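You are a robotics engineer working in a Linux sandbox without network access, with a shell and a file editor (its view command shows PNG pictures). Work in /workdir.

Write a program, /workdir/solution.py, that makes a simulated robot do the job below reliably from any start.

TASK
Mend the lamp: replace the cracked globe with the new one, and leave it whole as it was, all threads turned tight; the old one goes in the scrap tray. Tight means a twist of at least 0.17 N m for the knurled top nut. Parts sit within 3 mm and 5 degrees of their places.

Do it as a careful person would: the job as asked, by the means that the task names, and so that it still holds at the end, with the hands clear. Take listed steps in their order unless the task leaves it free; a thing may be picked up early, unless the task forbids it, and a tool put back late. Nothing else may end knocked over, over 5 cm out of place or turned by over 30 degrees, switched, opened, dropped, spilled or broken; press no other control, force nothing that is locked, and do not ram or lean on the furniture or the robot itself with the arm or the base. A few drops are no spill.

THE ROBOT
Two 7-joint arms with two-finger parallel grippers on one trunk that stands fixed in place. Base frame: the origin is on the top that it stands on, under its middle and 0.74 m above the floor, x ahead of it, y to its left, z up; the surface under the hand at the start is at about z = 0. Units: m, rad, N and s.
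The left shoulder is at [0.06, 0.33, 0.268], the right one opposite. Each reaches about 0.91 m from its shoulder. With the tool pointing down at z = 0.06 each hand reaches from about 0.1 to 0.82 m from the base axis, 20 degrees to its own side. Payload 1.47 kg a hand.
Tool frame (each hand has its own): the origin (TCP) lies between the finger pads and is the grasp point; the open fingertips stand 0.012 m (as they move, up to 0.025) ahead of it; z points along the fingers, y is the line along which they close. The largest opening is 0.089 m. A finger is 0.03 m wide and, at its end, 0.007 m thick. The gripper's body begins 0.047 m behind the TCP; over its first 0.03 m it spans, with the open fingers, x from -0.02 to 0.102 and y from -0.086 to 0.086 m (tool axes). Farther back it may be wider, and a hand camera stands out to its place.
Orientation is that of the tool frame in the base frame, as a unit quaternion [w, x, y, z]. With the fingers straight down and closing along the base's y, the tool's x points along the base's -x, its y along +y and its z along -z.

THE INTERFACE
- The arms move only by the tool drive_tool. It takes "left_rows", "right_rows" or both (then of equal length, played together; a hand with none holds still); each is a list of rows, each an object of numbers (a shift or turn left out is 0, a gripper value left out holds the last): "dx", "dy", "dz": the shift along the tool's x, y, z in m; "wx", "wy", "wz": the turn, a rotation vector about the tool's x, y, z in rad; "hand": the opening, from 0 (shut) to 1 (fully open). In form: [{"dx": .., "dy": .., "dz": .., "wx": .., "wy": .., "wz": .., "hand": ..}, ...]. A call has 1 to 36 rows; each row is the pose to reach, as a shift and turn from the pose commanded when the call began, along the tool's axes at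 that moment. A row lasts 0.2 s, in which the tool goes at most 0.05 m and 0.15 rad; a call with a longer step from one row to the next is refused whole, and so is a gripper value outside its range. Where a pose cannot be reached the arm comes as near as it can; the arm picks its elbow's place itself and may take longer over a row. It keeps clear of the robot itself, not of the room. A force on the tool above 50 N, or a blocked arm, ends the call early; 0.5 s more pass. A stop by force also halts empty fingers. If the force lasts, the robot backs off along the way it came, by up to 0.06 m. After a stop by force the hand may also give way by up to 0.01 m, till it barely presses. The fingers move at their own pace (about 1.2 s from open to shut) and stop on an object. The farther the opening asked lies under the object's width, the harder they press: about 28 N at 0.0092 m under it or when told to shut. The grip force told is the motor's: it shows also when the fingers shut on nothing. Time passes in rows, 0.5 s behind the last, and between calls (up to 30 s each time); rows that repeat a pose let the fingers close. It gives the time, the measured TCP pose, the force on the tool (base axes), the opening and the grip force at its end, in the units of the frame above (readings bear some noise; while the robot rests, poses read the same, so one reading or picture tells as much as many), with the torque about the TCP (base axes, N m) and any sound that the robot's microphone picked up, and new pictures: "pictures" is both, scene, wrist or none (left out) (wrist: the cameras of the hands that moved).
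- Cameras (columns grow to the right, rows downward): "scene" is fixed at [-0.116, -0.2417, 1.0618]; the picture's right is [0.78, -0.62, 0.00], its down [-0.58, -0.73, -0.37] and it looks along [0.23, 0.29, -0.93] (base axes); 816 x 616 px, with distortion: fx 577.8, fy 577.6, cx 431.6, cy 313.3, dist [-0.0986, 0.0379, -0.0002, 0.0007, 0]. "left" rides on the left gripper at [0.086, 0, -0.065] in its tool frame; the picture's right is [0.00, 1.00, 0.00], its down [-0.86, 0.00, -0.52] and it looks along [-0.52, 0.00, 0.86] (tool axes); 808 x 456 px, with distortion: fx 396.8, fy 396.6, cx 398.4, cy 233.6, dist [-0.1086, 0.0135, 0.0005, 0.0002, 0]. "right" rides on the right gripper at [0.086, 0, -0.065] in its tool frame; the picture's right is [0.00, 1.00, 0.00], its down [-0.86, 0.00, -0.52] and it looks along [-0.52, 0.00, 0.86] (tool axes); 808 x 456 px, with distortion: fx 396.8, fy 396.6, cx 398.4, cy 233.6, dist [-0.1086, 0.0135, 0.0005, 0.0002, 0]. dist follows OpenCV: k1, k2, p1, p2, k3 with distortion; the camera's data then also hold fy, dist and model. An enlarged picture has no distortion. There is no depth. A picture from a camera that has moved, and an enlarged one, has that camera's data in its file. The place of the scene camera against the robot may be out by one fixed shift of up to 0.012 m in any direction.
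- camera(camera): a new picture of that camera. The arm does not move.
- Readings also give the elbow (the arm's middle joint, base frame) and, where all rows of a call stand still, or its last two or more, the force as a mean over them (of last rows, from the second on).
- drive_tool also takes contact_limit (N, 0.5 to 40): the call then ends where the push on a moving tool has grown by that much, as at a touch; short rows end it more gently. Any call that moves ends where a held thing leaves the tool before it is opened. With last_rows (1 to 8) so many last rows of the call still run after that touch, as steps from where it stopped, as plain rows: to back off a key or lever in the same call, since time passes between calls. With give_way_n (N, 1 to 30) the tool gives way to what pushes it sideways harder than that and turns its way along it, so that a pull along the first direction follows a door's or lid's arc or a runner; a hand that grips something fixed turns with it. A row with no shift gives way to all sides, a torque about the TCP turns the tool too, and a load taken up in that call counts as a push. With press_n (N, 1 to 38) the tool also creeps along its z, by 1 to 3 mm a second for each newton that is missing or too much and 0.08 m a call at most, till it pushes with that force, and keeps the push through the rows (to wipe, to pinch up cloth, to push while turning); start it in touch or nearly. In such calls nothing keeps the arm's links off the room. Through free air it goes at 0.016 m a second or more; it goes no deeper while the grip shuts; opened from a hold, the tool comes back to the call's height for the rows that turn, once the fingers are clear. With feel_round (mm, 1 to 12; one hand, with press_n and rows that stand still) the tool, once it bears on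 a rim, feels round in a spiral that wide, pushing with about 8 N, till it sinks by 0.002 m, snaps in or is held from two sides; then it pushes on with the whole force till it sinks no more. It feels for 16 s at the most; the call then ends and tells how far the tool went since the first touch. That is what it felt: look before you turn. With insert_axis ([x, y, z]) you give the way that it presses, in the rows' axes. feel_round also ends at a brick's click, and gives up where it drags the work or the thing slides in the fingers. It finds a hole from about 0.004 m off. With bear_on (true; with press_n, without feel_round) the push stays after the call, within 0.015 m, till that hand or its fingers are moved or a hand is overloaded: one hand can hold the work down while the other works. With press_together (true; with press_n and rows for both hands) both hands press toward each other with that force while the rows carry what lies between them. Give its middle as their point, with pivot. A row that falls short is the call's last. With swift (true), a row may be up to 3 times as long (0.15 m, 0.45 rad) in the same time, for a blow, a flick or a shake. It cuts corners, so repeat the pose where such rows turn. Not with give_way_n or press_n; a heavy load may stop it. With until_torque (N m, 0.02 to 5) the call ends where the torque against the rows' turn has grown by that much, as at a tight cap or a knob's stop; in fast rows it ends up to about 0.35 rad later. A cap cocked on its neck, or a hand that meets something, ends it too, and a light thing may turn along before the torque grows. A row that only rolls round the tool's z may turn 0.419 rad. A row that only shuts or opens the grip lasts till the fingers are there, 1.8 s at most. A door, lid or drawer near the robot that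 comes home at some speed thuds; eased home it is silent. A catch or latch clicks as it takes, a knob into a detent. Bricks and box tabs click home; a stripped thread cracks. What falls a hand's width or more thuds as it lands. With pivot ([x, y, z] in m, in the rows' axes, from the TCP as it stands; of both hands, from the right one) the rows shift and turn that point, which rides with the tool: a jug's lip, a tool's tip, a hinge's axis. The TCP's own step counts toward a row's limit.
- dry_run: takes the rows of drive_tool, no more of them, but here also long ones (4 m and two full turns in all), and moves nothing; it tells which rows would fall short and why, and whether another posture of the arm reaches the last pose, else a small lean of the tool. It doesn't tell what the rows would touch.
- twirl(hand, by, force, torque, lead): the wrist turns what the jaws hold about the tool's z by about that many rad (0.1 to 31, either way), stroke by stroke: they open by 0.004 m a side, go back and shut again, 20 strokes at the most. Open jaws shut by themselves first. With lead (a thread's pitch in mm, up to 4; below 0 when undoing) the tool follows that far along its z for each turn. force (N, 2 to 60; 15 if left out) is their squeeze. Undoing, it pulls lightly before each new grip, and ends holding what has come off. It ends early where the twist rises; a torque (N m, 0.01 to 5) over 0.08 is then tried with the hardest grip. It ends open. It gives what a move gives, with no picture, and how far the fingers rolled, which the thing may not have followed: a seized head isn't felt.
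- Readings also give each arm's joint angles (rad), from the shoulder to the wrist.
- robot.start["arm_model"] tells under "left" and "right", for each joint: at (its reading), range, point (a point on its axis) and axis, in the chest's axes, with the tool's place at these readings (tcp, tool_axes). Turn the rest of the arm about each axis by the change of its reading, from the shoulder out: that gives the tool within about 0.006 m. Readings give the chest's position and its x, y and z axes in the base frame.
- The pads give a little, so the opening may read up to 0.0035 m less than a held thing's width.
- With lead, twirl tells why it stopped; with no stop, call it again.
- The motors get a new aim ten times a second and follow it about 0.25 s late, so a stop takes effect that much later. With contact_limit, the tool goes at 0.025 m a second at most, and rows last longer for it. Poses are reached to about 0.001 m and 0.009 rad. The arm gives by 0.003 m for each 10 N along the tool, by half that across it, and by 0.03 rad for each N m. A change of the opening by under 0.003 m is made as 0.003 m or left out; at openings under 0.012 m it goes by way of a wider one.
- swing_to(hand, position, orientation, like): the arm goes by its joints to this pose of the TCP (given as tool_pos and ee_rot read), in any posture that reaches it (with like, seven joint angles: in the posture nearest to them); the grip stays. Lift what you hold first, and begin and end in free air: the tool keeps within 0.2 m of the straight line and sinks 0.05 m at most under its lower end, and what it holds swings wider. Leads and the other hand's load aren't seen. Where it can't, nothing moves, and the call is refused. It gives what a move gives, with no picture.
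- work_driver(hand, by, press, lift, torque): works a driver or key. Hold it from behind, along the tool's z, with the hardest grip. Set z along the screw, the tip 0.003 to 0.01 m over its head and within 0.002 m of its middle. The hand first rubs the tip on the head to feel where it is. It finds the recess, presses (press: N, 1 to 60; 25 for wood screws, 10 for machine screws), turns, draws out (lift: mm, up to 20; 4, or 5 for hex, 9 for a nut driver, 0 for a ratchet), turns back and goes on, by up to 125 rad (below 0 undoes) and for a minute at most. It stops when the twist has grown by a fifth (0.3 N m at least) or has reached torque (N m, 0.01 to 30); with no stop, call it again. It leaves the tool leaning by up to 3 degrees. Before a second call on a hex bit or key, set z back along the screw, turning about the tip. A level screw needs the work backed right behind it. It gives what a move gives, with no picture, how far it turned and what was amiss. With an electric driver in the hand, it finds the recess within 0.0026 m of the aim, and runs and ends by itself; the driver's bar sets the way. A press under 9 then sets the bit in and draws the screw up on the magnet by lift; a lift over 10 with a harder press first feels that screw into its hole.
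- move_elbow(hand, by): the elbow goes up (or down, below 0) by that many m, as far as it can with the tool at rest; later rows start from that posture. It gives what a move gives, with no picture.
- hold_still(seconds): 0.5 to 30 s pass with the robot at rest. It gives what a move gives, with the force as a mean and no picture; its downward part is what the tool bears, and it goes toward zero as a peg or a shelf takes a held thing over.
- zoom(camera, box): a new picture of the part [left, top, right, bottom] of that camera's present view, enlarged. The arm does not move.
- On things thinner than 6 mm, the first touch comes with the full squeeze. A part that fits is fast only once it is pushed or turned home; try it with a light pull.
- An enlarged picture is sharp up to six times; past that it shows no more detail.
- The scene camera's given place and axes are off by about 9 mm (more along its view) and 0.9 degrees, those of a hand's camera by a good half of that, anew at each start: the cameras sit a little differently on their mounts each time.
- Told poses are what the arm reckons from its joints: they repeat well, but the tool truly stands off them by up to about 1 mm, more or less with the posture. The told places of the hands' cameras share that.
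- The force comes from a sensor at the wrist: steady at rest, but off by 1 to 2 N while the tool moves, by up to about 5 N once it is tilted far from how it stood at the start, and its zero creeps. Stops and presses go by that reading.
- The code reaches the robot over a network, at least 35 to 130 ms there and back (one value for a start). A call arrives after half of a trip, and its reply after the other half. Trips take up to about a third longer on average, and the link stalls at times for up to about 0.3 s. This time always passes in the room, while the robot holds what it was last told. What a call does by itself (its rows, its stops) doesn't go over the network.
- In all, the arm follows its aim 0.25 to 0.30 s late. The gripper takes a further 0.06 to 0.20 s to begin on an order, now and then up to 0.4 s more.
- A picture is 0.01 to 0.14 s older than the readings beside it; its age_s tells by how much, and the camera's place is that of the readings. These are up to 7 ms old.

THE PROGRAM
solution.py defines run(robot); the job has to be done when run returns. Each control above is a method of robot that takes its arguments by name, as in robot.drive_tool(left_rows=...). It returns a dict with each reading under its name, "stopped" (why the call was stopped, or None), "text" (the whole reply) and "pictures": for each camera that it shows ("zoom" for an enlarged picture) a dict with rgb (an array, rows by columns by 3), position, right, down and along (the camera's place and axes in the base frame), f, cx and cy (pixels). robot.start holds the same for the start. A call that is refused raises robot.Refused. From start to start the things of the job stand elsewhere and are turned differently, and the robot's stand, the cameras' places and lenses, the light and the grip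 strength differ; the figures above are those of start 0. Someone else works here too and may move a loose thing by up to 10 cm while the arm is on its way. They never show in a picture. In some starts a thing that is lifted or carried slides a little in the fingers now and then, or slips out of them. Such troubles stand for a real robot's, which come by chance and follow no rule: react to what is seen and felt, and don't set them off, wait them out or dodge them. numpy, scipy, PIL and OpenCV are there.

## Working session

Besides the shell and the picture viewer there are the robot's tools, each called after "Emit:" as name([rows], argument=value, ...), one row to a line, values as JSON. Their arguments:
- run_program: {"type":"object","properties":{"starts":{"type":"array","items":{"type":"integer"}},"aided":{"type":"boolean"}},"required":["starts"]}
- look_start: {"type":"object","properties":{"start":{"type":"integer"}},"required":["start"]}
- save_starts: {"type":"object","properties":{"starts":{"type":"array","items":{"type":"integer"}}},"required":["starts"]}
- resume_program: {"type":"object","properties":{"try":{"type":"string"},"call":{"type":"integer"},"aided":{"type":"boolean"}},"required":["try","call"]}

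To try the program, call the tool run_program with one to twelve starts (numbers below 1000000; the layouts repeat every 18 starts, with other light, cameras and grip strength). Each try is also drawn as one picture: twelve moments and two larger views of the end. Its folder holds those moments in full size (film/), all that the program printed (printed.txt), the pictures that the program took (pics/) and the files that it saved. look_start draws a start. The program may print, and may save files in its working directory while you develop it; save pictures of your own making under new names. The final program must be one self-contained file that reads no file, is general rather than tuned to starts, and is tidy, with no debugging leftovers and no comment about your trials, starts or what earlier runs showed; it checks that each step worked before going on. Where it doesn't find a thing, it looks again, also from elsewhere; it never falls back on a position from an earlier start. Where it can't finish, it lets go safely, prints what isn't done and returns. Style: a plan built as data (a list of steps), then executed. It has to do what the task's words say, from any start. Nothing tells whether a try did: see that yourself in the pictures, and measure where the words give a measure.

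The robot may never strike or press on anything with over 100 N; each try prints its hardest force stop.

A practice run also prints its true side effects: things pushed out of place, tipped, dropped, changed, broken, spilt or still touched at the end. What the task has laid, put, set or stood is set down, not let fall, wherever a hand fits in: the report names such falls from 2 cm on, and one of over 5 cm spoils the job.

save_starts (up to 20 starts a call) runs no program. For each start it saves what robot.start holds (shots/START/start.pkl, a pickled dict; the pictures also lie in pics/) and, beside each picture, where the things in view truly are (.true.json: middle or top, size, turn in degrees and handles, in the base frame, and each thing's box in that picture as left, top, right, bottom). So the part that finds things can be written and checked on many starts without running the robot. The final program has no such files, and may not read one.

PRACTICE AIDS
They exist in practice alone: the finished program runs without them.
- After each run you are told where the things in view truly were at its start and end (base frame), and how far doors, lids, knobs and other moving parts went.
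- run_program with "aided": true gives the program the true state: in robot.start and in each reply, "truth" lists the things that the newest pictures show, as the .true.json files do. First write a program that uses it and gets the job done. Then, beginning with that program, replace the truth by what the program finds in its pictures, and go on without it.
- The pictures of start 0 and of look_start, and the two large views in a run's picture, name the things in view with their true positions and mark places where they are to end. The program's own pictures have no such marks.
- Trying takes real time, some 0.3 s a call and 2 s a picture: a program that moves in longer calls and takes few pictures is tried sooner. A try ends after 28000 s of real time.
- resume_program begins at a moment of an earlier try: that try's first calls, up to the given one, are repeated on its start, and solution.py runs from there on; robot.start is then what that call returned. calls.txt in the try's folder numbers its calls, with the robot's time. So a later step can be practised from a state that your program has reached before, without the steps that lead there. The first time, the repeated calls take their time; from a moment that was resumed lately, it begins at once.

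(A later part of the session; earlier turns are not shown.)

Emit:
run_program(starts=[13,31,6,7,8,10,11,14,15,16,17,27], aided=true)

```text
start 13: the program ran to its end; ended at 81 s after 38 calls; force stops 0; side effects: none; picture: runs/023_start13/film.png
truly, at the start (base frame, m): new globe middle [0.203, -0.129, 0.04], turned 165.0 degrees; lamp shade middle [0.22, -0.3, 0.179], turned 90.0 degrees; vent cowl middle [0.22, -0.3, 0.207], turned 90.0 degrees; knurled top nut middle [0.22, -0.3, 0.224], turned 90.0 degrees; scrap tray top [0.195, -0.609, 0.004], turned 100.0 degrees; lamp tank middle [0.22, -0.3, 0.112], turned 90.0 degrees
truly, at the end (base frame, m): new globe middle [0.335, 0.06, 0.04], turned -144.0 degrees; lamp shade middle [0.22, -0.3, 0.179], turned 90.0 degrees; vent cowl middle [0.22, -0.3, 0.207], turned 90.0 degrees; knurled top nut middle [0.22, -0.3, 0.224], turned 90.0 degrees; cracked globe middle [0.22, -0.3, 0.134], turned 90.0 degrees; scrap tray top [0.195, -0.609, 0.004], turned 100.0 degrees
ake left cost 0.2 roll 0.0 new globe
 travel left cost 0.2 roll 0.0
  #25 t54 l swing  p[335.0 60.3 339.5] e[-0.0 0.5 -0.5] r[0 -0 -6] w88.8/0 F[-0.4 0.5 0.0] T0.00 q[0.56 -0.32 0.18 2.04 0.06 1.42 2.35]
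  #26 camera {'camera': 'left'}
    fit new v[10] foot[335.1 59.9 0.0] d[0.1 0.1 0.0] tilt[0 -0] found 0.97
  #27 t57 l rows6 wz-0.00  p[335.4 60.2 120.2] e[0.3 0.3 0.2] r[-0 3 2] w88.8/0 F[-0.6 0.3 0.2] T0.00 q[0.53 -0.11 0.25 2.50 0.04 0.75 2.38]
  #28 camera {'camera': 'left'}
    fit new v[11] foot[335.4 59.8 0.0] d[0.3 -0.1 0.0] tilt[-0 -0] found 0.87
  #29 t59 l rows7 wz0.00 {'contact': 5} p[335.4 59.9 87.9] e[0.0 0.1 -0.1] r[-0 3 2] w88.8/0 F[-1.0 -0.1 0.0] T0.00 q[0.52 -0.04 0.26 2.53 0.02 0.64 2.40]
  #30 t61 l rows1 wz0.00  p[335.5 59.8 88.2] e[0.1 0.0 0.2] r[0 -0 2] w57.9/28 F[-0.7 0.2 0.3] T0.00 q[0.52 -0.04 0.26 2.53 0.02 0.64 2.40]
  #31 t64 l rows7 wz0.00  p[335.6 59.9 339.4] e[0.2 0.1 -0.6] r[-0 3 2] w57.9/28 F[-0.7 -0.2 -0.5] T0.00 q[0.54 -0.32 0.20 2.04 0.06 1.42 2.35] <new [336 60 291] y-144 t0>
 set_aside 
 travel left cost 0.2 roll 0.0
  #32 t70 l swing  p[335.6 59.8 339.6] e[0.6 -0.2 -0.4] r[0 -0 2] w57.9/28 F[-0.6 -0.2 -0.5] T0.00 q[0.54 -0.32 0.20 2.04 0.06 1.42 2.35]
  #33 camera {'camera': 'left'}
    fit new v[12] foot[335.7 59.8 251.6] d[0.1 0.1 -0.0] tilt[0 -0] found 0.72
    fit new v[12] foot[335.7 59.9 251.7] d[0.1 0.1 -0.1] tilt[1 -0] found 0.72
  #34 t73 l rows6 wz0.00  p[335.0 60.4 112.8] e[0.1 0.4 -0.2] r[-3 -0 2] w57.9/27 F[-0.2 -0.4 -0.7] T0.00 q[0.51 -0.10 0.27 2.51 0.04 0.72 2.38] <new [335 61 64] y-144 t0>
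  #35 t74 l rows4 wz0.00 {'contact': 5} p[334.6 60.5 92.9] e[-0.3 0.5 -0.1] r[-0 3 2] w57.9/28 F[-0.8 0.4 -0.8] T-0.01 q[0.51 -0.05 0.27 2.53 0.02 0.66 2.39] <new [335 61 45] y-144 t0>
  #36 t76 l rows8 wz0.00 {'contact': 3.5} p[334.7 60.3 88.4] e[-0.2 0.3 10.4] r[0 -0 2] w57.9/27 F[-0.3 0.5 0.7] T-0.01 q[0.51 -0.04 0.27 2.54 0.02 0.64 2.40] STOP stopped in row 5 (left hand): the force on the tool changed by as much as was asked; the commanded pose now lies on the row's line, as far along as th <new [335 60 40] y-144 t0>
  #37 t78 l rows1 wz0.00  p[334.7 60.3 88.4] e[-0.2 0.3 0.0] r[0 -0 -0] w88.8/0 F[-0.6 0.3 0.2] T-0.01 q[0.51 -0.04 0.27 2.53 0.02 0.64 2.40]
  #38 t81 l rows7 wz0.00  p[334.3 60.5 339.7] e[-0.6 0.5 -0.3] r[-3 -0 3] w88.8/0 F[-0.3 0.3 -0.1] T0.00 q[0.48 -0.33 0.25 2.04 0.08 1.42 2.33]
The lamp is mended.
real 778 cpu 66 sim 80.9 pics 13

start 31: the program ran to its end; ended at 92 s after 41 calls; force stops 0; side effects: none; picture: runs/023_start31/film.png
truly, at the start (base frame, m): new globe middle [0.203, -0.129, 0.04], turned 165.0 degrees; lamp shade middle [0.22, -0.3, 0.179], turned 90.0 degrees; vent cowl middle [0.22, -0.3, 0.207], turned 90.0 degrees; knurled top nut middle [0.22, -0.3, 0.224], turned 90.0 degrees; cracked globe middle [0.22, -0.3, 0.134], turned 90.0 degrees; scrap tray top [0.195, -0.609, 0.004], turned 100.0 degrees; lamp tank middle [0.22, -0.3, 0.112], turned 90.0 degrees
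truly, at the end (base frame, m): new globe middle [0.38, -0.016, 0.04], turned 80.0 degrees; lamp shade middle [0.22, -0.3, 0.179], turned 90.0 degrees; vent cowl middle [0.22, -0.3, 0.207], turned 90.0 degrees; knurled top nut middle [0.22, -0.3, 0.224], turned 90.0 degrees; cracked globe middle [0.22, -0.3, 0.134], turned 90.0 degrees; scrap tray top [0.195, -0.609, 0.004], turned 100.0 degrees; lamp tank middle [0.22, -0.3, 0.112], turned 90.0 degrees
0.1] r[-2 -1 3] w88.5/0 F[-0.1 -0.1 0.0] T0.00 q[0.85 -0.03 -0.03 1.75 0.00 1.42 -1.18] like[0.93 -0.03 -0.10 1.75 -0.00 1.42 -1.18]
  #29 camera {'camera': 'left'}
    fit new v[10] foot[380.7 -14.2 0.0] d[0.7 1.1 0.0] tilt[-0 -0] found 0.95
  #30 t68 l rows6 wz0.00  p[380.4 -14.4 120.3] e[-0.3 -0.2 0.3] r[0 0 3] w88.5/0 F[0.2 -0.2 0.5] T0.02 q[0.82 0.15 -0.00 2.20 0.00 0.80 -1.18]
  #31 camera {'camera': 'left'}
    fit new v[11] foot[380.4 -14.8 0.0] d[-0.4 -0.6 0.0] tilt[-0 -0] found 0.83
  #32 t72 l rows7 wz-0.00 {'contact': 5} p[380.0 -14.9 87.7] e[-0.4 -0.1 -0.3] r[-3 1 3] w88.5/0 F[0.3 -0.3 0.3] T0.01 q[0.89 0.21 -0.07 2.22 0.02 0.71 -1.19]
  #33 t74 l rows1 wz0.00  p[380.0 -14.6 87.7] e[-0.4 0.2 -0.3] r[-3 1 3] w55.9/27 F[0.2 -0.3 0.6] T0.01 q[0.89 0.21 -0.07 2.22 0.02 0.71 -1.19]
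  #34 t77 l rows7 wz-0.00  p[380.2 -14.7 340.5] e[-0.2 0.1 0.5] r[-2 -1 3] w55.9/28 F[0.3 -0.3 -0.1] T0.02 q[0.85 -0.03 -0.03 1.75 0.00 1.42 -1.18] <new [380 -15 293] y80 t0>
 set_aside 
 travel left cost 2.4 roll 0.0
  #35 t80 l swing  p[380.3 -14.5 340.0] e[0.3 0.5 0.0] r[-3 1 2] w55.9/27 F[0.1 -0.3 -0.7] T0.01 q[0.85 -0.03 -0.03 1.75 0.00 1.42 -1.18] like[0.93 -0.03 -0.10 1.75 -0.00 1.42 -1.18]
  #36 camera {'camera': 'left'}
    fit new v[12] foot[379.8 -14.7 252.6] d[0.1 0.5 -0.6] tilt[1 3] found 0.82
    fit new v[12] foot[379.7 -14.7 252.7] d[0.3 0.5 -0.7] tilt[-1 -2] found 0.96
  #37 t83 l rows6 wz-0.00  p[380.7 -14.9 112.5] e[0.2 0.2 0.1] r[-2 -1 2] w55.9/27 F[0.1 -0.2 0.0] T0.01 q[0.82 0.16 -0.00 2.20 0.00 0.78 -1.18] <new [380 -15 65] y80 t0>
  #38 t85 l rows5 wz-0.00 {'contact': 5} p[380.2 -14.9 92.4] e[-0.3 0.2 -0.0] r[-3 1 2] w55.9/27 F[0.2 -0.3 -0.2] T0.02 q[0.82 0.20 0.00 2.22 0.00 0.72 -1.18] <new [380 -15 45] y80 t0>
  #39 t88 l rows8 wz-0.00 {'contact': 3.5} p[380.4 -15.2 87.9] e[-0.1 -0.1 10.5] r[-2 -1 2] w55.9/28 F[0.2 -0.1 0.7] T0.03 q[0.89 0.21 -0.07 2.22 0.02 0.71 -1.19] STOP stopped in row 5 (left hand): the force on the tool changed by as much as was asked; the commanded pose now lies on the row's line, as far along as th <new [380 -16 40] y80 t0>
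  #40 t89 l rows1 wz0.00  p[380.4 -15.2 87.8] e[-0.1 -0.1 -0.1] r[-2 -1 0] w88.5/0 F[0.1 -0.4 0.3] T0.02 q[0.89 0.21 -0.07 2.22 0.02 0.71 -1.19]
  #41 t92 l rows7 wz0.00  p[379.7 -14.9 339.5] e[-0.8 0.2 -0.5] r[-2 -1 0] w88.5/0 F[0.3 -0.2 0.1] T0.01 q[0.86 -0.03 -0.03 1.76 0.00 1.41 -1.18]
The lamp is mended.
real 791 cpu 58 sim 91.6 pics 13

start 6: the program ran to its end; ended at 87 s after 37 calls; force stops 0; side effects: none; picture: runs/023_start6/film.png
truly, at the start (base frame, m): new globe middle [0.258, -0.01, 0.04], turned 177.0 degrees; lamp shade middle [0.438, -0.198, 0.179], turned 135.0 degrees; vent cowl middle [0.438, -0.198, 0.207], turned 135.0 degrees; knurled top nut middle [0.438, -0.198, 0.224], turned 135.0 degrees; cracked globe middle [0.438, -0.198, 0.134], turned 135.0 degrees; scrap tray top [0.633, -0.312, 0.004], turned 119.0 degrees; lamp tank middle [0.438, -0.198, 0.112], turned 135.0 degrees
truly, at the end (base frame, m): new globe middle [0.17, -0.06, 0.04], turned -178.0 degrees; lamp shade middle [0.438, -0.198, 0.179], turned 135.0 degrees; vent cowl middle [0.438, -0.198, 0.207], turned 135.0 degrees; knurled top nut middle [0.438, -0.198, 0.224], turned 135.0 degrees; cracked globe middle [0.438, -0.198, 0.134], turned 135.0 degrees; scrap tray top [0.633, -0.312, 0.004], turned 119.0 degrees; lamp tank middle [0.438, -0.198, 0.112], turned 135.0 degrees
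.0] r[2 -0 -2] w88.8/0 F[0.0 0.2 -0.4] T0.00 q[0.97 -0.64 0.15 2.28 0.09 1.50 1.17] like[1.02 -0.64 0.11 2.28 0.07 1.50 1.19]
  #25 camera {'camera': 'right'}
    fit new v[10] foot[170.2 -59.3 0.0] d[0.1 0.3 0.0] tilt[-0 -0] found 1.00
  #26 t63 r rows6 wz-0.00  p[169.8 -59.4 119.9] e[-0.4 -0.1 -0.1] r[-2 2 -2] w88.8/0 F[-0.3 0.1 -0.1] T-0.01 q[0.97 -0.46 0.23 2.81 0.14 0.79 1.17]
  #27 camera {'camera': 'right'}
    fit new v[11] foot[169.8 -59.5 0.0] d[-0.3 -0.2 0.0] tilt[-0 -0] found 0.98
  #28 t66 r rows7 wz-0.00 {'contact': 5} p[169.5 -60.0 87.9] e[-0.3 -0.5 -0.1] r[2 -0 -2] w88.8/0 F[-0.1 0.2 0.0] T0.00 q[0.97 -0.37 0.24 2.85 0.14 0.65 1.17]
  #29 t69 r rows1 wz0.00  p[169.5 -59.8 88.3] e[-0.3 -0.3 0.3] r[2 -0 -2] w57.5/28 F[-0.1 0.1 0.2] T0.00 q[0.97 -0.37 0.24 2.85 0.14 0.65 1.17]
  #30 t71 r rows7 wz-0.00  p[170.0 -60.1 339.3] e[0.2 -0.6 -0.7] r[0 0 -2] w57.5/27 F[0.0 -0.2 -1.2] T-0.01 q[0.97 -0.65 0.15 2.28 0.09 1.50 1.17] <new [171 -60 291] y-178 t0>
 set_aside 
 travel right cost 2.2 roll 0.0
  #31 t76 r swing  p[170.0 -59.8 339.7] e[0.0 0.2 -0.3] r[2 -0 -1] w57.5/27 F[0.0 -0.3 -1.0] T0.00 q[0.97 -0.65 0.15 2.28 0.09 1.50 1.17] like[1.02 -0.64 0.11 2.28 0.07 1.50 1.19]
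  #32 camera {'camera': 'right'}
    fit new v[12] foot[170.6 -59.7 251.5] d[0.3 0.0 0.2] tilt[-0 -2] found 0.93
    fit new v[12] foot[170.6 -59.7 251.6] d[0.3 0.0 0.1] tilt[1 -3] found 0.93
  #33 t78 r rows6 wz-0.00  p[169.3 -59.8 113.6] e[-0.1 0.1 0.4] r[2 -0 -1] w57.5/27 F[0.6 -0.4 -0.5] T0.00 q[0.97 -0.45 0.23 2.82 0.15 0.76 1.17] <new [170 -60 65] y-178 t0>
  #34 t81 r rows4 wz0.00 {'contact': 5} p[169.4 -60.4 93.1] e[-0.0 -0.5 -0.1] r[2 -0 -1] w57.5/27 F[0.0 -0.2 -0.7] T0.00 q[0.96 -0.39 0.24 2.85 0.15 0.68 1.17] <new [170 -61 45] y-178 t0>
  #35 t82 r rows8 wz0.00 {'contact': 3.5} p[169.8 -59.7 88.4] e[0.4 0.2 10.2] r[2 -0 -1] w57.5/27 F[-0.2 -0.7 0.6] T0.00 q[0.96 -0.37 0.25 2.85 0.14 0.65 1.17] STOP stopped in row 5 (right hand): the force on the tool changed by as much as was asked; the commanded pose now lies on the row's line, as far along as t <new [170 -60 40] y-178 t0>
  #36 t84 r rows1 wz0.00  p[169.8 -59.7 88.3] e[0.4 0.2 -0.1] r[2 -0 -0] w88.8/0 F[0.0 -0.2 0.2] T0.00 q[0.96 -0.37 0.25 2.85 0.14 0.65 1.17]
  #37 t87 r rows7 wz0.00  p[169.3 -59.9 339.6] e[-0.1 0.0 -0.4] r[4 -2 -0] w88.8/0 F[0.2 0.0 -0.5] T-0.01 q[0.94 -0.65 0.17 2.28 0.10 1.50 1.16]
The lamp is mended.
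real 794 cpu 61 sim 86.8 pics 13

start 7: the program ran to its end; ended at 123 s after 39 calls; force stops 0; side effects: none; picture: runs/023_start7/film.png
truly, at the start (base frame, m): new globe middle [0.49, -0.061, 0.04], turned -92.0 degrees; lamp shade middle [0.438, -0.198, 0.179], turned 135.0 degrees; vent cowl middle [0.438, -0.198, 0.207], turned 135.0 degrees; knurled top nut middle [0.438, -0.198, 0.224], turned 135.0 degrees; cracked globe middle [0.438, -0.198, 0.134], turned 135.0 degrees; scrap tray top [0.543, -0.365, 0.004], turned 123.0 degrees; lamp leaflet middle [0.421, -0.597, 0.133], turned 130.0 degrees; scrap tray middle [0.543, -0.365, 0.02], turned 123.0 degrees
truly, at the end (base frame, m): new globe middle [0.215, 0.0, 0.04], turned -42.0 degrees; lamp shade middle [0.438, -0.198, 0.179], turned 135.0 degrees; vent cowl middle [0.438, -0.198, 0.207], turned 135.0 degrees; knurled top nut middle [0.438, -0.198, 0.224], turned 135.0 degrees; cracked globe middle [0.438, -0.198, 0.134], turned 135.0 degrees; scrap tray top [0.543, -0.365, 0.004], turned 123.0 degrees; lamp tank middle [0.438, -0.198, 0.112], turned 135.0 degrees
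 right cost 0.7 roll 0.0
  #26 t98 r swing  p[246.4 59.1 340.5] e[0.5 -0.6 0.5] r[-1 -2 1] w88.7/0 F[0.3 -0.6 -0.1] T0.00 q[0.71 -0.17 0.38 1.89 0.06 1.41 -1.30]
  #27 camera {'camera': 'right'}
    fit new v[10] foot[245.7 59.4 0.0] d[-0.2 -0.3 0.0] tilt[0 0] found 1.00
  #28 t101 r rows6 wz-0.00  p[245.8 59.2 120.4] e[0.1 -0.2 0.4] r[-4 1 2] w88.7/0 F[0.3 -0.8 0.0] T-0.01 q[0.71 0.04 0.42 2.34 -0.02 0.78 -1.23]
  #29 camera {'camera': 'right'}
    fit new v[11] foot[246.0 59.6 0.0] d[0.3 0.2 0.0] tilt[0 0] found 0.99
  #30 t104 r rows7 wz-0.00 {'contact': 5} p[246.0 59.6 88.3] e[-0.0 0.0 0.3] r[-3 -1 2] w88.7/0 F[0.1 -0.5 -0.2] T0.00 q[0.71 0.11 0.41 2.37 -0.07 0.68 -1.20]
  #31 t106 r rows1 wz0.00  p[246.1 59.7 88.4] e[0.1 0.1 0.4] r[-1 -2 2] w57.1/27 F[0.2 -0.4 0.0] T0.01 q[0.71 0.11 0.41 2.37 -0.07 0.68 -1.20]
  #32 t109 r rows7 wz-0.00  p[246.7 59.0 339.8] e[0.7 -0.6 -0.2] r[-1 -2 1] w57.1/28 F[0.6 -0.8 -0.6] T-0.01 q[0.69 -0.17 0.40 1.89 0.07 1.41 -1.31] <new [247 59 292] y-36 t0>
 set_aside 
 travel right cost 1.8 roll 0.0
  #33 t112 r swing  p[214.9 -0.2 340.2] e[-0.1 -0.2 0.2] r[0 -0 0] w57.1/27 F[0.1 -0.6 -0.6] T0.01 q[0.69 -0.42 0.35 2.10 0.14 1.44 -1.28] <new [215 0 292] y-42 t0>
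  #34 camera {'camera': 'right'}
    fit new v[12] foot[214.7 0.4 251.9] d[0.7 0.3 0.3] tilt[-0 0] found 0.88
    fit new v[12] foot[214.4 0.7 252.2] d[1.0 0.2 0.0] tilt[2 -1] found 0.88
  #35 t115 r rows6 wz-0.00  p[215.6 -0.6 114.0] e[0.4 0.0 0.7] r[0 -0 3] w57.1/28 F[0.6 -0.8 -1.0] T0.00 q[0.69 -0.18 0.45 2.58 0.12 0.73 -1.23] <new [215 0 65] y-42 t0>
  #36 t117 r rows4 wz-0.00 {'contact': 5} p[215.3 -0.4 93.8] e[0.1 0.2 0.5] r[0 -0 0] w57.1/27 F[0.0 -0.6 -0.8] T0.00 q[0.68 -0.13 0.46 2.60 0.09 0.66 -1.21] <new [215 0 45] y-42 t0>
  #37 t119 r rows8 wz-0.00 {'contact': 3.5} p[215.1 -0.9 88.3] e[-0.1 -0.3 10.0] r[0 -0 0] w57.1/28 F[0.4 -0.7 0.1] T0.01 q[0.68 -0.11 0.46 2.61 0.09 0.64 -1.20] STOP stopped in row 5 (right hand): the force on the tool changed by as much as was asked; the commanded pose now lies on the row's line, as far along as t <new [215 0 40] y-42 t0>
  #38 t121 r rows1 wz0.00  p[215.1 -0.9 88.3] e[-0.1 -0.3 0.0] r[0 -0 -0] w88.4/0 F[0.2 -0.6 0.1] T0.01 q[0.68 -0.11 0.46 2.61 0.09 0.64 -1.20]
  #39 t123 r rows7 wz0.00  p[215.1 -0.9 339.7] e[-0.1 -0.3 -0.3] r[3 1 -0] w88.4/0 F[0.4 -0.8 -0.2] T0.00 q[0.70 -0.42 0.34 2.10 0.14 1.44 -1.27]
The lamp is mended.
real 833 cpu 84 sim 123.2 pics 13

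start 8: the simulator could not run this start; take another

start 10: the simulator could not run this start; take another

start 11: the program ran to its end; ended at 98 s after 37 calls; force stops 0; side effects: none; picture: runs/023_start11/film.png
truly, at the start (base frame, m): new globe middle [0.37, -0.006, 0.04], turned 31.0 degrees; lamp shade middle [0.438, -0.198, 0.179], turned 135.0 degrees; vent cowl middle [0.438, -0.198, 0.207], turned 135.0 degrees; knurled top nut middle [0.438, -0.198, 0.224], turned 135.0 degrees; cracked globe middle [0.438, -0.198, 0.134], turned 135.0 degrees; scrap tray top [0.589, -0.302, 0.004], turned 159.0 degrees
truly, at the end (base frame, m): new globe middle [0.352, 0.105, 0.04], turned 110.0 degrees; lamp shade middle [0.438, -0.198, 0.179], turned 135.0 degrees; vent cowl middle [0.438, -0.198, 0.207], turned 135.0 degrees; knurled top nut middle [0.438, -0.198, 0.224], turned 135.0 degrees; cracked globe middle [0.438, -0.198, 0.134], turned 135.0 degrees; scrap tray top [0.589, -0.302, 0.004], turned 159.0 degrees; lamp tank middle [0.438, -0.198, 0.112], turned 135.0 degrees
] r[-0 -4 -2] w88.8/0 F[0.4 -0.1 -0.4] T0.01 q[1.02 0.16 -0.04 1.52 0.01 1.46 -1.97] like[1.09 0.16 -0.12 1.53 0.02 1.46 -1.98]
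  #25 camera {'camera': 'right'}
    fit new v[10] foot[350.3 105.9 0.0] d[-0.6 0.7 0.0] tilt[0 -0] found 0.98
  #26 t76 r rows6 wz-0.00  p[350.5 105.9 120.2] e[0.2 0.0 0.2] r[-0 -2 -2] w88.8/0 F[0.0 -0.2 -0.1] T0.00 q[1.07 0.30 -0.09 1.98 0.03 0.86 -1.98]
  #27 camera {'camera': 'right'}
    fit new v[11] foot[350.9 106.1 0.0] d[0.6 0.2 0.0] tilt[0 -0] found 0.97
  #28 t79 r rows7 wz-0.00 {'contact': 5} p[350.6 106.5 88.2] e[-0.3 0.4 0.2] r[-0 -2 -2] w88.8/0 F[0.1 0.2 0.0] T0.00 q[1.06 0.36 -0.08 2.00 0.04 0.78 -1.98]
  #29 t82 r rows1 wz0.00  p[350.7 106.5 88.6] e[-0.2 0.4 0.6] r[-0 -4 -2] w57.9/27 F[0.0 0.1 -0.1] T0.00 q[1.06 0.36 -0.08 2.00 0.04 0.78 -1.98]
  #30 t84 r rows7 wz0.00  p[350.5 105.9 339.1] e[-0.4 -0.2 -0.9] r[-4 -2 -4] w57.9/27 F[0.3 0.3 -1.3] T0.00 q[1.01 0.16 -0.03 1.52 0.00 1.46 -1.96] <new [352 105 291] y110 t0>
 set_aside 
 travel right cost 0.5 roll 0.0
  #31 t87 r swing  p[350.1 104.9 340.6] e[0.1 -0.1 0.6] r[-0 -4 -3] w57.9/27 F[0.0 0.0 -1.0] T0.00 q[1.01 0.16 -0.03 1.53 0.00 1.46 -1.96] like[1.09 0.16 -0.12 1.53 0.02 1.46 -1.98]
  #32 camera {'camera': 'right'}
    fit new v[12] foot[350.3 104.9 251.9] d[0.4 0.0 0.7] tilt[-4 0] found 0.73
    fit new v[12] foot[350.0 105.0 251.8] d[0.5 -0.0 0.8] tilt[3 -1] found 0.88
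  #33 t90 r rows6 wz0.00  p[350.3 104.8 113.7] e[0.2 -0.1 -0.0] r[-0 -4 -3] w57.9/27 F[0.1 -0.2 -1.2] T0.00 q[1.05 0.31 -0.07 1.99 0.03 0.84 -1.98] <new [351 104 65] y110 t0>
  #34 t92 r rows4 wz0.00 {'contact': 5} p[349.9 105.1 93.4] e[-0.2 0.2 -0.3] r[-0 -2 -3] w57.9/28 F[0.2 0.0 -0.9] T0.00 q[1.05 0.35 -0.07 2.00 0.03 0.79 -1.98] <new [351 105 45] y110 t0>
  #35 t94 r rows8 wz-0.00 {'contact': 3.5} p[350.3 105.7 88.6] e[0.2 0.8 9.9] r[-0 -4 -3] w57.9/28 F[0.5 0.4 0.2] T0.02 q[1.04 0.36 -0.07 2.00 0.03 0.78 -1.98] STOP stopped in row 5 (right hand): the force on the tool changed by as much as was asked; the commanded pose now lies on the row's line, as far along as t <new [352 105 40] y110 t0>
  #36 t95 r rows1 wz0.00  p[350.3 105.6 88.6] e[0.2 0.7 0.0] r[-0 -4 0] w88.8/0 F[0.2 -0.1 -0.2] T0.01 q[1.04 0.36 -0.07 2.01 0.03 0.78 -1.98]
  #37 t98 r rows7 wz0.00  p[350.2 104.4 339.7] e[0.1 -0.5 -0.3] r[-0 -4 0] w88.8/0 F[0.4 -0.6 -1.0] T0.01 q[1.00 0.15 -0.02 1.53 0.00 1.45 -1.96]
The lamp is mended.
real 779 cpu 60 sim 98.2 pics 13

start 14: the simulator could not run this start; take another

start 15: the program ran to its end; ended at 83 s after 38 calls; force stops 0; side effects: none; picture: runs/023_start15/film.png
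truly, at the start (base frame, m): new globe middle [0.263, 0.012, 0.04], turned 42.0 degrees; lamp shade middle [0.438, -0.198, 0.179], turned 135.0 degrees; vent cowl middle [0.438, -0.198, 0.207], turned 135.0 degrees; knurled top nut middle [0.438, -0.198, 0.224], turned 135.0 degrees; cracked globe middle [0.438, -0.198, 0.134], turned 135.0 degrees; scrap tray top [0.609, -0.369, 0.004], turned 149.0 degrees
truly, at the end (base frame, m): new globe middle [0.35, -0.374, 0.04], turned -32.0 degrees; lamp shade middle [0.438, -0.198, 0.179], turned 135.0 degrees; vent cowl middle [0.438, -0.198, 0.207], turned 135.0 degrees; knurled top nut middle [0.438, -0.198, 0.224], turned 135.0 degrees; cracked globe middle [0.438, -0.198, 0.134], turned 135.0 degrees; scrap tray top [0.609, -0.369, 0.004], turned 149.0 degrees; lamp tank middle [0.438, -0.198, 0.112], turned 135.0 degrees; lamp leaflet middle [0.397, -0.641, 0.133], turned 146.0 degrees; scrap tray middle [0.609, -0.369, 0.02], turned 149.0 degrees
1 0.1 0.0] T-0.01 q[-0.97 -0.78 0.53 2.26 0.36 1.58 -1.10] like[-1.06 -0.81 0.57 2.25 0.40 1.61 -1.16]
  #26 camera {'camera': 'right'}
    fit new v[10] foot[349.5 -375.0 0.0] d[-0.6 -0.4 0.0] tilt[-0 -0] found 1.00
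  #27 t62 r rows6 wz0.00  p[349.1 -374.3 119.5] e[-0.4 0.7 -0.5] r[0 -0 -0] w88.8/0 F[0.0 -0.1 0.1] T-0.01 q[-0.95 -0.63 0.84 2.78 0.59 0.91 -1.14]
  #28 camera {'camera': 'right'}
    fit new v[11] foot[349.7 -374.8 0.0] d[0.3 0.2 0.0] tilt[-0 -0] found 0.94
  #29 t65 r rows7 wz0.00 {'contact': 5} p[349.4 -374.2 88.1] e[-0.3 0.6 0.1] r[1 -2 -0] w88.8/0 F[0.1 0.1 0.0] T0.00 q[-0.97 -0.52 0.91 2.81 0.61 0.76 -1.13]
  #30 t68 r rows1 wz0.00  p[349.5 -374.3 88.4] e[-0.2 0.5 0.4] r[1 -2 -0] w58.1/26 F[0.0 0.1 0.3] T0.00 q[-0.97 -0.52 0.91 2.81 0.61 0.76 -1.13]
  #31 t70 r rows7 wz0.00  p[349.5 -374.5 339.7] e[-0.2 0.3 -0.3] r[1 -2 -0] w58.1/27 F[0.1 0.5 -0.6] T-0.01 q[-0.98 -0.78 0.53 2.26 0.37 1.59 -1.11] <new [350 -374 291] y-32 t0>
 set_aside 
 travel right cost 2.1 roll 0.0
  #32 t72 r swing  p[349.6 -374.4 339.6] e[-0.4 0.6 -0.4] r[1 -2 1] w58.1/27 F[0.0 0.4 -0.8] T-0.02 q[-0.98 -0.78 0.53 2.26 0.37 1.59 -1.11] like[-1.06 -0.81 0.57 2.25 0.40 1.61 -1.16]
  #33 camera {'camera': 'right'}
    fit new v[12] foot[349.7 -374.7 252.1] d[-0.2 0.2 -0.5] tilt[-2 -1] found 0.94
    fit new v[12] foot[349.5 -374.8 252.1] d[-0.3 0.2 -0.5] tilt[0 1] found 0.95
  #34 t75 r rows6 wz0.00  p[350.1 -375.0 113.0] e[0.0 -0.3 0.5] r[1 -2 1] w58.1/27 F[0.2 0.0 -0.5] T0.00 q[-0.96 -0.61 0.86 2.78 0.60 0.88 -1.14] <new [350 -374 65] y-32 t0>
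  #35 t76 r rows4 wz0.00 {'contact': 5} p[349.5 -374.6 92.7] e[-0.6 0.1 0.2] r[1 -2 1] w58.1/27 F[0.2 0.2 -0.6] T-0.01 q[-0.97 -0.54 0.90 2.81 0.61 0.79 -1.14] <new [350 -374 44] y-32 t0>
  #36 t79 r rows8 wz0.00 {'contact': 3.5} p[349.7 -374.8 88.1] e[-0.4 -0.1 10.6] r[1 -2 1] w58.1/28 F[-0.6 0.1 0.6] T-0.01 q[-0.98 -0.52 0.91 2.81 0.61 0.76 -1.13] STOP stopped in row 5 (right hand): the force on the tool changed by as much as was asked; the commanded pose now lies on the row's line, as far along as t <new [350 -374 40] y-32 t0>
  #37 t80 r rows1 wz0.00  p[349.7 -374.8 88.1] e[-0.4 -0.1 0.0] r[1 -2 -0] w88.8/0 F[-0.2 0.2 0.2] T0.00 q[-0.98 -0.52 0.91 2.81 0.61 0.76 -1.13]
  #38 t83 r rows7 wz-0.00  p[350.0 -374.3 340.7] e[-0.1 0.4 0.7] r[1 -4 -0] w88.8/0 F[0.0 0.4 0.1] T0.00 q[-0.97 -0.78 0.53 2.26 0.36 1.59 -1.10]
The lamp is mended.
real 788 cpu 57 sim 82.9 pics 13

start 16: the simulator could not run this start; take another

start 17: the program ran to its end; ended at 114 s after 40 calls; force stops 0; side effects: none; picture: runs/023_start17/film.png
truly, at the start (base frame, m): new globe middle [0.205, -0.212, 0.04], turned 126.0 degrees; lamp shade middle [0.13, -0.05, 0.179], turned -90.0 degrees; vent cowl middle [0.13, -0.05, 0.207], turned -90.0 degrees; knurled top nut middle [0.13, -0.05, 0.224], turned -90.0 degrees; scrap tray top [0.244, 0.215, 0.004], turned -79.0 degrees; lamp leaflet middle [0.446, 0.115, 0.133], turned -93.0 degrees
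truly, at the end (base frame, m): new globe middle [0.05, -0.181, 0.04], turned 3.0 degrees; lamp shade middle [0.13, -0.05, 0.179], turned -90.0 degrees; vent cowl middle [0.13, -0.05, 0.207], turned -90.0 degrees; knurled top nut middle [0.13, -0.05, 0.224], turned -90.0 degrees; cracked globe middle [0.13, -0.05, 0.134], turned -90.0 degrees; scrap tray top [0.244, 0.215, 0.004], turned -79.0 degrees; lamp tank middle [0.13, -0.05, 0.112], turned -90.0 degrees
camera': 'left'}
    fit new v[10] foot[-9.5 -180.2 0.0] d[0.3 0.7 0.0] tilt[-0 -0] found 1.00
  #28 t87 l rows4 wz0.00  p[-9.6 -179.8 120.1] e[-0.1 0.4 0.1] r[4 3 -4] w88.3/0 F[-0.2 -0.2 0.3] T0.01 q[1.26 0.31 0.47 2.01 -0.18 0.86 1.57]
  #29 camera {'camera': 'left'}
    fit new v[11] foot[-9.5 -180.4 0.0] d[0.0 -0.2 0.0] tilt[0 -0] found 0.96
  #30 t90 l rows7 wz-0.00 {'contact': 5} p[-9.0 -180.5 88.2] e[0.5 -0.1 0.2] r[3 4 -2] w88.3/0 F[0.4 -0.2 0.4] T-0.01 q[1.28 0.37 0.45 2.03 -0.22 0.79 1.59]
  #31 t93 l rows1 wz0.00  p[-9.0 -180.5 88.6] e[0.5 -0.1 0.6] r[2 2 -2] w56.0/27 F[0.2 0.2 0.7] T0.00 q[1.28 0.37 0.45 2.03 -0.22 0.79 1.59]
  #32 t94 l rows4 wz0.00  p[-9.2 -180.1 239.8] e[0.3 0.3 -0.2] r[3 4 -2] w56.0/28 F[-0.2 0.1 -0.4] T0.00 q[1.23 0.16 0.51 1.83 -0.08 1.17 1.50] <new [-11 -180 191] y120 t0>
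 set_aside 
 travel left cost 6.5 roll 0.0
  #33 t101 l swing  p[110.0 -51.5 400.3] e[0.1 0.1 0.3] r[-1 2 -2] w56.0/28 F[0.3 0.0 -0.7] T0.00 q[0.86 -0.33 0.46 1.84 0.15 1.60 -0.46] <new [109 -51 352] y34 t0>
  #34 t103 l swing  p[49.9 -180.4 340.2] e[-0.1 -0.4 0.2] r[-1 -3 -4] w56.0/27 F[0.1 0.0 -0.7] T0.00 q[0.69 0.19 1.00 1.58 -0.16 1.45 -0.61] <new [50 -180 292] y3 t0>
  #35 camera {'camera': 'left'}
    fit new v[12] foot[50.8 -179.8 252.1] d[-0.5 -0.0 0.1] tilt[-3 1] found 0.89
    fit new v[12] foot[50.9 -179.7 251.9] d[-0.7 -0.0 0.3] tilt[-1 2] found 0.95
  #36 t106 l rows6 wz-0.00  p[49.1 -181.2 112.8] e[-0.2 -0.5 -0.3] r[-3 -3 -2] w56.0/28 F[0.0 -0.2 -0.6] T0.00 q[0.79 0.41 0.86 2.02 -0.41 0.88 -0.43] <new [49 -180 64] y3 t0>
  #37 t107 l rows4 wz0.00 {'contact': 5} p[49.5 -180.7 93.2] e[0.2 0.0 0.1] r[-2 -1 -2] w56.0/28 F[0.2 -0.3 -0.7] T-0.01 q[0.81 0.45 0.83 2.04 -0.45 0.84 -0.41] <new [50 -180 44] y3 t0>
  #38 t110 l rows8 wz0.00 {'contact': 3.5} p[49.4 -181.2 88.7] e[0.1 -0.5 10.6] r[1 -2 -2] w56.0/27 F[-0.2 0.0 0.5] T0.00 q[0.82 0.46 0.82 2.04 -0.46 0.83 -0.40] STOP stopped in row 5 (left hand): the force on the tool changed by as much as was asked; the commanded pose now lies on the row's line, as far along as th <new [50 -181 40] y3 t0>
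  #39 t111 l rows1 wz0.00  p[49.4 -181.2 88.6] e[0.1 -0.5 -0.1] r[1 -2 -0] w88.3/0 F[-0.3 0.0 0.1] T0.00 q[0.82 0.46 0.82 2.04 -0.46 0.83 -0.40]
  #40 t114 l rows7 wz-0.00  p[50.2 -181.0 339.7] e[0.9 -0.3 -0.3] r[-4 -2 3] w88.3/0 F[0.4 0.0 0.5] T-0.01 q[0.71 0.19 0.99 1.58 -0.16 1.45 -0.61]
The lamp is mended.
real 819 cpu 81 sim 113.7 pics 13

start 27: the program ran to its end; ended at 108 s after 39 calls; force stops 0; side effects: none; picture: runs/023_start27/film.png
truly, at the start (base frame, m): new globe middle [0.391, 0.502, 0.04], turned 16.0 degrees; lamp shade middle [0.42, 0.3, 0.179], turned 90.0 degrees; vent cowl middle [0.42, 0.3, 0.207], turned 90.0 degrees; knurled top nut middle [0.42, 0.3, 0.224], turned 90.0 degrees; cracked globe middle [0.42, 0.3, 0.134], turned 90.0 degrees; scrap tray top [0.47, 0.04, 0.004], turned 128.0 degrees; lamp leaflet middle [0.218, 0.022, 0.133], turned 96.0 degrees; scrap tray middle [0.47, 0.04, 0.02], turned 128.0 degrees; lamp tank middle [0.42, 0.3, 0.112], turned 90.0 degrees
truly, at the end (base frame, m): new globe middle [0.381, 0.601, 0.04], turned 110.0 degrees; lamp shade middle [0.42, 0.3, 0.179], turned 90.0 degrees; vent cowl middle [0.42, 0.3, 0.207], turned 90.0 degrees; knurled top nut middle [0.42, 0.3, 0.224], turned 90.0 degrees; cracked globe middle [0.42, 0.3, 0.134], turned 90.0 degrees; scrap tray top [0.47, 0.04, 0.004], turned 128.0 degrees; lamp leaflet middle [0.218, 0.022, 0.133], turned 96.0 degrees; scrap tray middle [0.47, 0.04, 0.02], turned 128.0 degrees; lamp tank middle [0.42, 0.3, 0.112], turned 90.0 degrees
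roll 0.0 new globe
 travel left cost 7.1 roll 0.0
  #26 t75 l swing  p[380.3 599.8 339.8] e[0.0 0.1 -0.2] r[2 -1 1] w88.4/0 F[0.2 0.4 0.2] T0.00 q[1.01 0.60 -2.08 1.91 0.52 1.56 -2.22]
  #27 camera {'camera': 'left'}
    fit new v[10] foot[382.0 599.3 0.0] d[1.7 -0.4 0.0] tilt[-0 0] found 0.95
  #28 t78 l rows6 wz0.00  p[382.2 599.4 119.8] e[0.2 0.1 -0.2] r[-2 1 1] w88.4/0 F[0.0 0.0 0.3] T0.01 q[0.83 0.59 -1.60 2.33 0.74 0.98 -2.31]
  #29 camera {'camera': 'left'}
    fit new v[11] foot[380.4 600.0 0.0] d[-1.6 0.8 0.0] tilt[-0 0] found 0.81
  #30 t80 l rows7 wz0.00 {'contact': 5} p[380.5 599.8 87.4] e[0.1 -0.2 -0.6] r[-1 -2 3] w88.4/0 F[0.2 -0.1 0.0] T0.00 q[0.74 0.59 -1.47 2.36 0.79 0.89 -2.34]
  #31 t83 l rows1 wz0.00  p[380.2 599.8 88.4] e[-0.2 -0.2 0.4] r[2 -1 1] w57.1/27 F[0.1 -0.3 0.2] T0.00 q[0.74 0.59 -1.47 2.36 0.79 0.89 -2.34]
  #32 t85 l rows7 wz0.00  p[380.1 600.3 339.8] e[-0.3 0.3 -0.2] r[-1 -2 1] w57.1/27 F[0.3 0.0 -0.8] T0.00 q[1.02 0.59 -2.08 1.91 0.51 1.55 -2.21] <new [380 600 291] y110 t0>
 set_aside 
 travel left cost 7.2 roll 0.0
  #33 t97 l swing  p[380.0 600.0 340.0] e[0.0 0.0 0.0] r[2 -1 0] w57.1/28 F[0.1 0.0 -0.5] T0.01 q[1.02 0.59 -2.08 1.91 0.52 1.55 -2.21]
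  #34 camera {'camera': 'left'}
    fit new v[12] foot[379.2 599.6 251.6] d[0.1 1.0 0.4] tilt[-1 -2] found 0.93
    fit new v[12] foot[379.7 599.1 251.7] d[0.5 0.9 0.3] tilt[-6 3] found 0.94
  #35 t100 l rows6 wz0.00  p[380.4 600.2 112.8] e[-0.5 -0.3 -0.6] r[2 -1 0] w57.1/27 F[0.1 0.2 -0.3] T0.01 q[0.82 0.59 -1.58 2.34 0.76 0.96 -2.32] <new [380 601 65] y110 t0>
  #36 t102 l rows4 wz0.00 {'contact': 5} p[381.1 599.9 93.3] e[0.2 -0.6 -0.1] r[2 -1 0] w57.1/27 F[0.2 0.0 -0.5] T0.01 q[0.76 0.59 -1.49 2.36 0.79 0.90 -2.33] <new [381 600 45] y110 t0>
  #37 t103 l rows8 wz0.00 {'contact': 3.5} p[381.2 600.8 88.5] e[0.3 0.3 10.1] r[-1 -2 0] w57.1/28 F[-0.2 -0.6 0.6] T0.00 q[0.74 0.59 -1.47 2.36 0.79 0.89 -2.34] STOP stopped in row 5 (left hand): the force on the tool changed by as much as was asked; the commanded pose now lies on the row's line, as far along as th <new [381 601 40] y110 t0>
  #38 t105 l rows1 wz0.00  p[381.2 600.8 88.5] e[0.3 0.3 0.0] r[2 -1 0] w88.8/0 F[0.0 -0.2 0.4] T0.00 q[0.74 0.59 -1.47 2.36 0.79 0.89 -2.34]
  #39 t108 l rows7 wz-0.00  p[380.3 600.1 340.3] e[-0.6 -0.4 0.3] r[2 -1 0] w88.8/0 F[0.1 0.0 0.4] T0.00 q[1.03 0.59 -2.08 1.91 0.51 1.55 -2.21]
The lamp is mended.
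real 784 cpu 69 sim 107.8 pics 13
```

```bash
cd /workdir; free -g | head -2; nproc; ls runs | grep 023; ls runs/023_start8 runs/023_start10 2>/dev/null | head -30; for s in 13 31 6 7 11 15 17 27; do echo "== $s"; grep -E "^(x|y|find)[^ ]*.*:|REFUSED|slid|thud" runs/023_start$s/printed.txt | cut -c1-200; grep -o "<new [^>]*>" runs/023_start$s/printed.txt | head -3 | tr '\n' ' '; echo; done
```

```text
               total        used        free      shared  buff/cache   available
Mem:               3           0           2           0           0           3
2
023_start10
023_start11
023_start13
023_start14
023_start15
023_start16
023_start17
023_start27
023_start31
023_start6
023_start7
023_start8
runs/023_start10:
pics
printed.txt
solution.py
state_1_call7.pkl
view_000.pkl
view_001.pkl
view_002.pkl
view_003.pkl
view_004.pkl
view_005.pkl
view_006.pkl
view_007.pkl
view_008.pkl

runs/023_start8:
pics
printed.txt
solution.py
state_1_call7.pkl
state_2_call22.pkl
view_000.pkl
view_001.pkl
view_002.pkl
view_003.pkl
view_004.pkl
view_005.pkl
view_006.pkl
view_007.pkl
view_008.pkl
== 13
find the lamp, the scrap tray and the new globe: the left camera is set
<new [202 -130 292] y165 t0> <new [335 60 291] y-144 t0> <new [335 60 65] y-144 t0> 
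== 31
find the lamp, the scrap tray and the new globe: the left camera is set
<new [203 -129 292] y165 t0> <new [380 -14 292] y80 t0> <new [381 -15 65] y80 t0> 
== 6
find the lamp, the scrap tray and the new globe: the right camera is set
<new [258 -10 292] y177 t0> <new [170 -60 292] y-178 t0> <new [170 -61 65] y-178 t0> 
== 7
find the lamp, the scrap tray and the new globe: the right camera is set
<new [490 -62 292] y-92 t0> <new [504 -106 352] y-102 t0> <new [494 -293 352] y-123 t0> 
== 11
find the lamp, the scrap tray and the new globe: the right camera is set
<new [370 -5 292] y31 t0> <new [350 105 292] y110 t0> <new [351 106 65] y110 t0> 
== 15
find the lamp, the scrap tray and the new globe: the right camera is set
<new [262 12 291] y42 t0> <new [430 -204 352] y35 t0> <new [350 -374 292] y-32 t0> 
== 17
find the lamp, the scrap tray and the new globe: the left camera is set
<new [205 -211 241] y126 t0> <new [-10 -181 292] y120 t0> <new [-11 -179 65] y120 t0> 
== 27
find the lamp, the scrap tray and the new globe: the left camera is set
<new [390 502 291] y16 t0> <new [392 553 352] y94 t0> <new [379 600 292] y110 t0> 
```

```bash
cd /workdir; for s in 8 10 14 16; do echo "== $s"; tail -2 runs/023_start$s/printed.txt | cut -c1-200; done; dmesg 2>/dev/null | tail -5; cat /sys/fs/cgroup/memory.events /sys/fs/cgroup/memory.max /sys/fs/cgroup/memory.peak 2>/dev/null; df -h /workdir | tail -1; du -sh runs
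```

```text
== 8
  #29 t57 r rows7 wz-0.00  p[364.7 -359.6 339.1] e[-0.2 0.3 -0.9] r[-4 1 -0] w56.7/27 F[-0.3 -0.3 -0.7] T-0.01 q[0.06 -0.59 -0.11 2.25 -0.07 1.48 -1.98] <new [365 -359 291] y-110 t0>
 set_aside 
== 10
  #14 t30 l rows7 wz-0.00  p[122.0 -192.2 339.4] e[0.3 0.4 -0.6] r[1 3 0] w56.4/28 F[0.9 0.5 -0.7] T0.01 q[0.86 0.21 0.68 1.51 -0.13 1.46 2.24] <new [122 -192 291] y177 t0>
 set_aside 
== 14
  #7 camera {'camera': 'right'}
    fit lamp v[3, 4, 5] foot[439.3 -197.4 0.0] d[5.8 -6.9 0.0] tilt[0 0] found 0.93 mount[0.6 -1.6 1.0 8.9 -1.8 -0.9]
== 16
  #16 t38 l rows6 wz0.00  p[57.4 -204.3 309.6] e[-0.3 0.3 -0.4] r[1 -3 -1] w58.0/27 F[0.2 -0.3 -0.7] T-0.01 q[0.73 0.33 1.02 1.56 -0.28 1.42 -2.17] <new [59 -205 261] y71 t0>
 set_aside 
/dev/vda        252G  3.5G   78G   5% /
1.9G	runs
```

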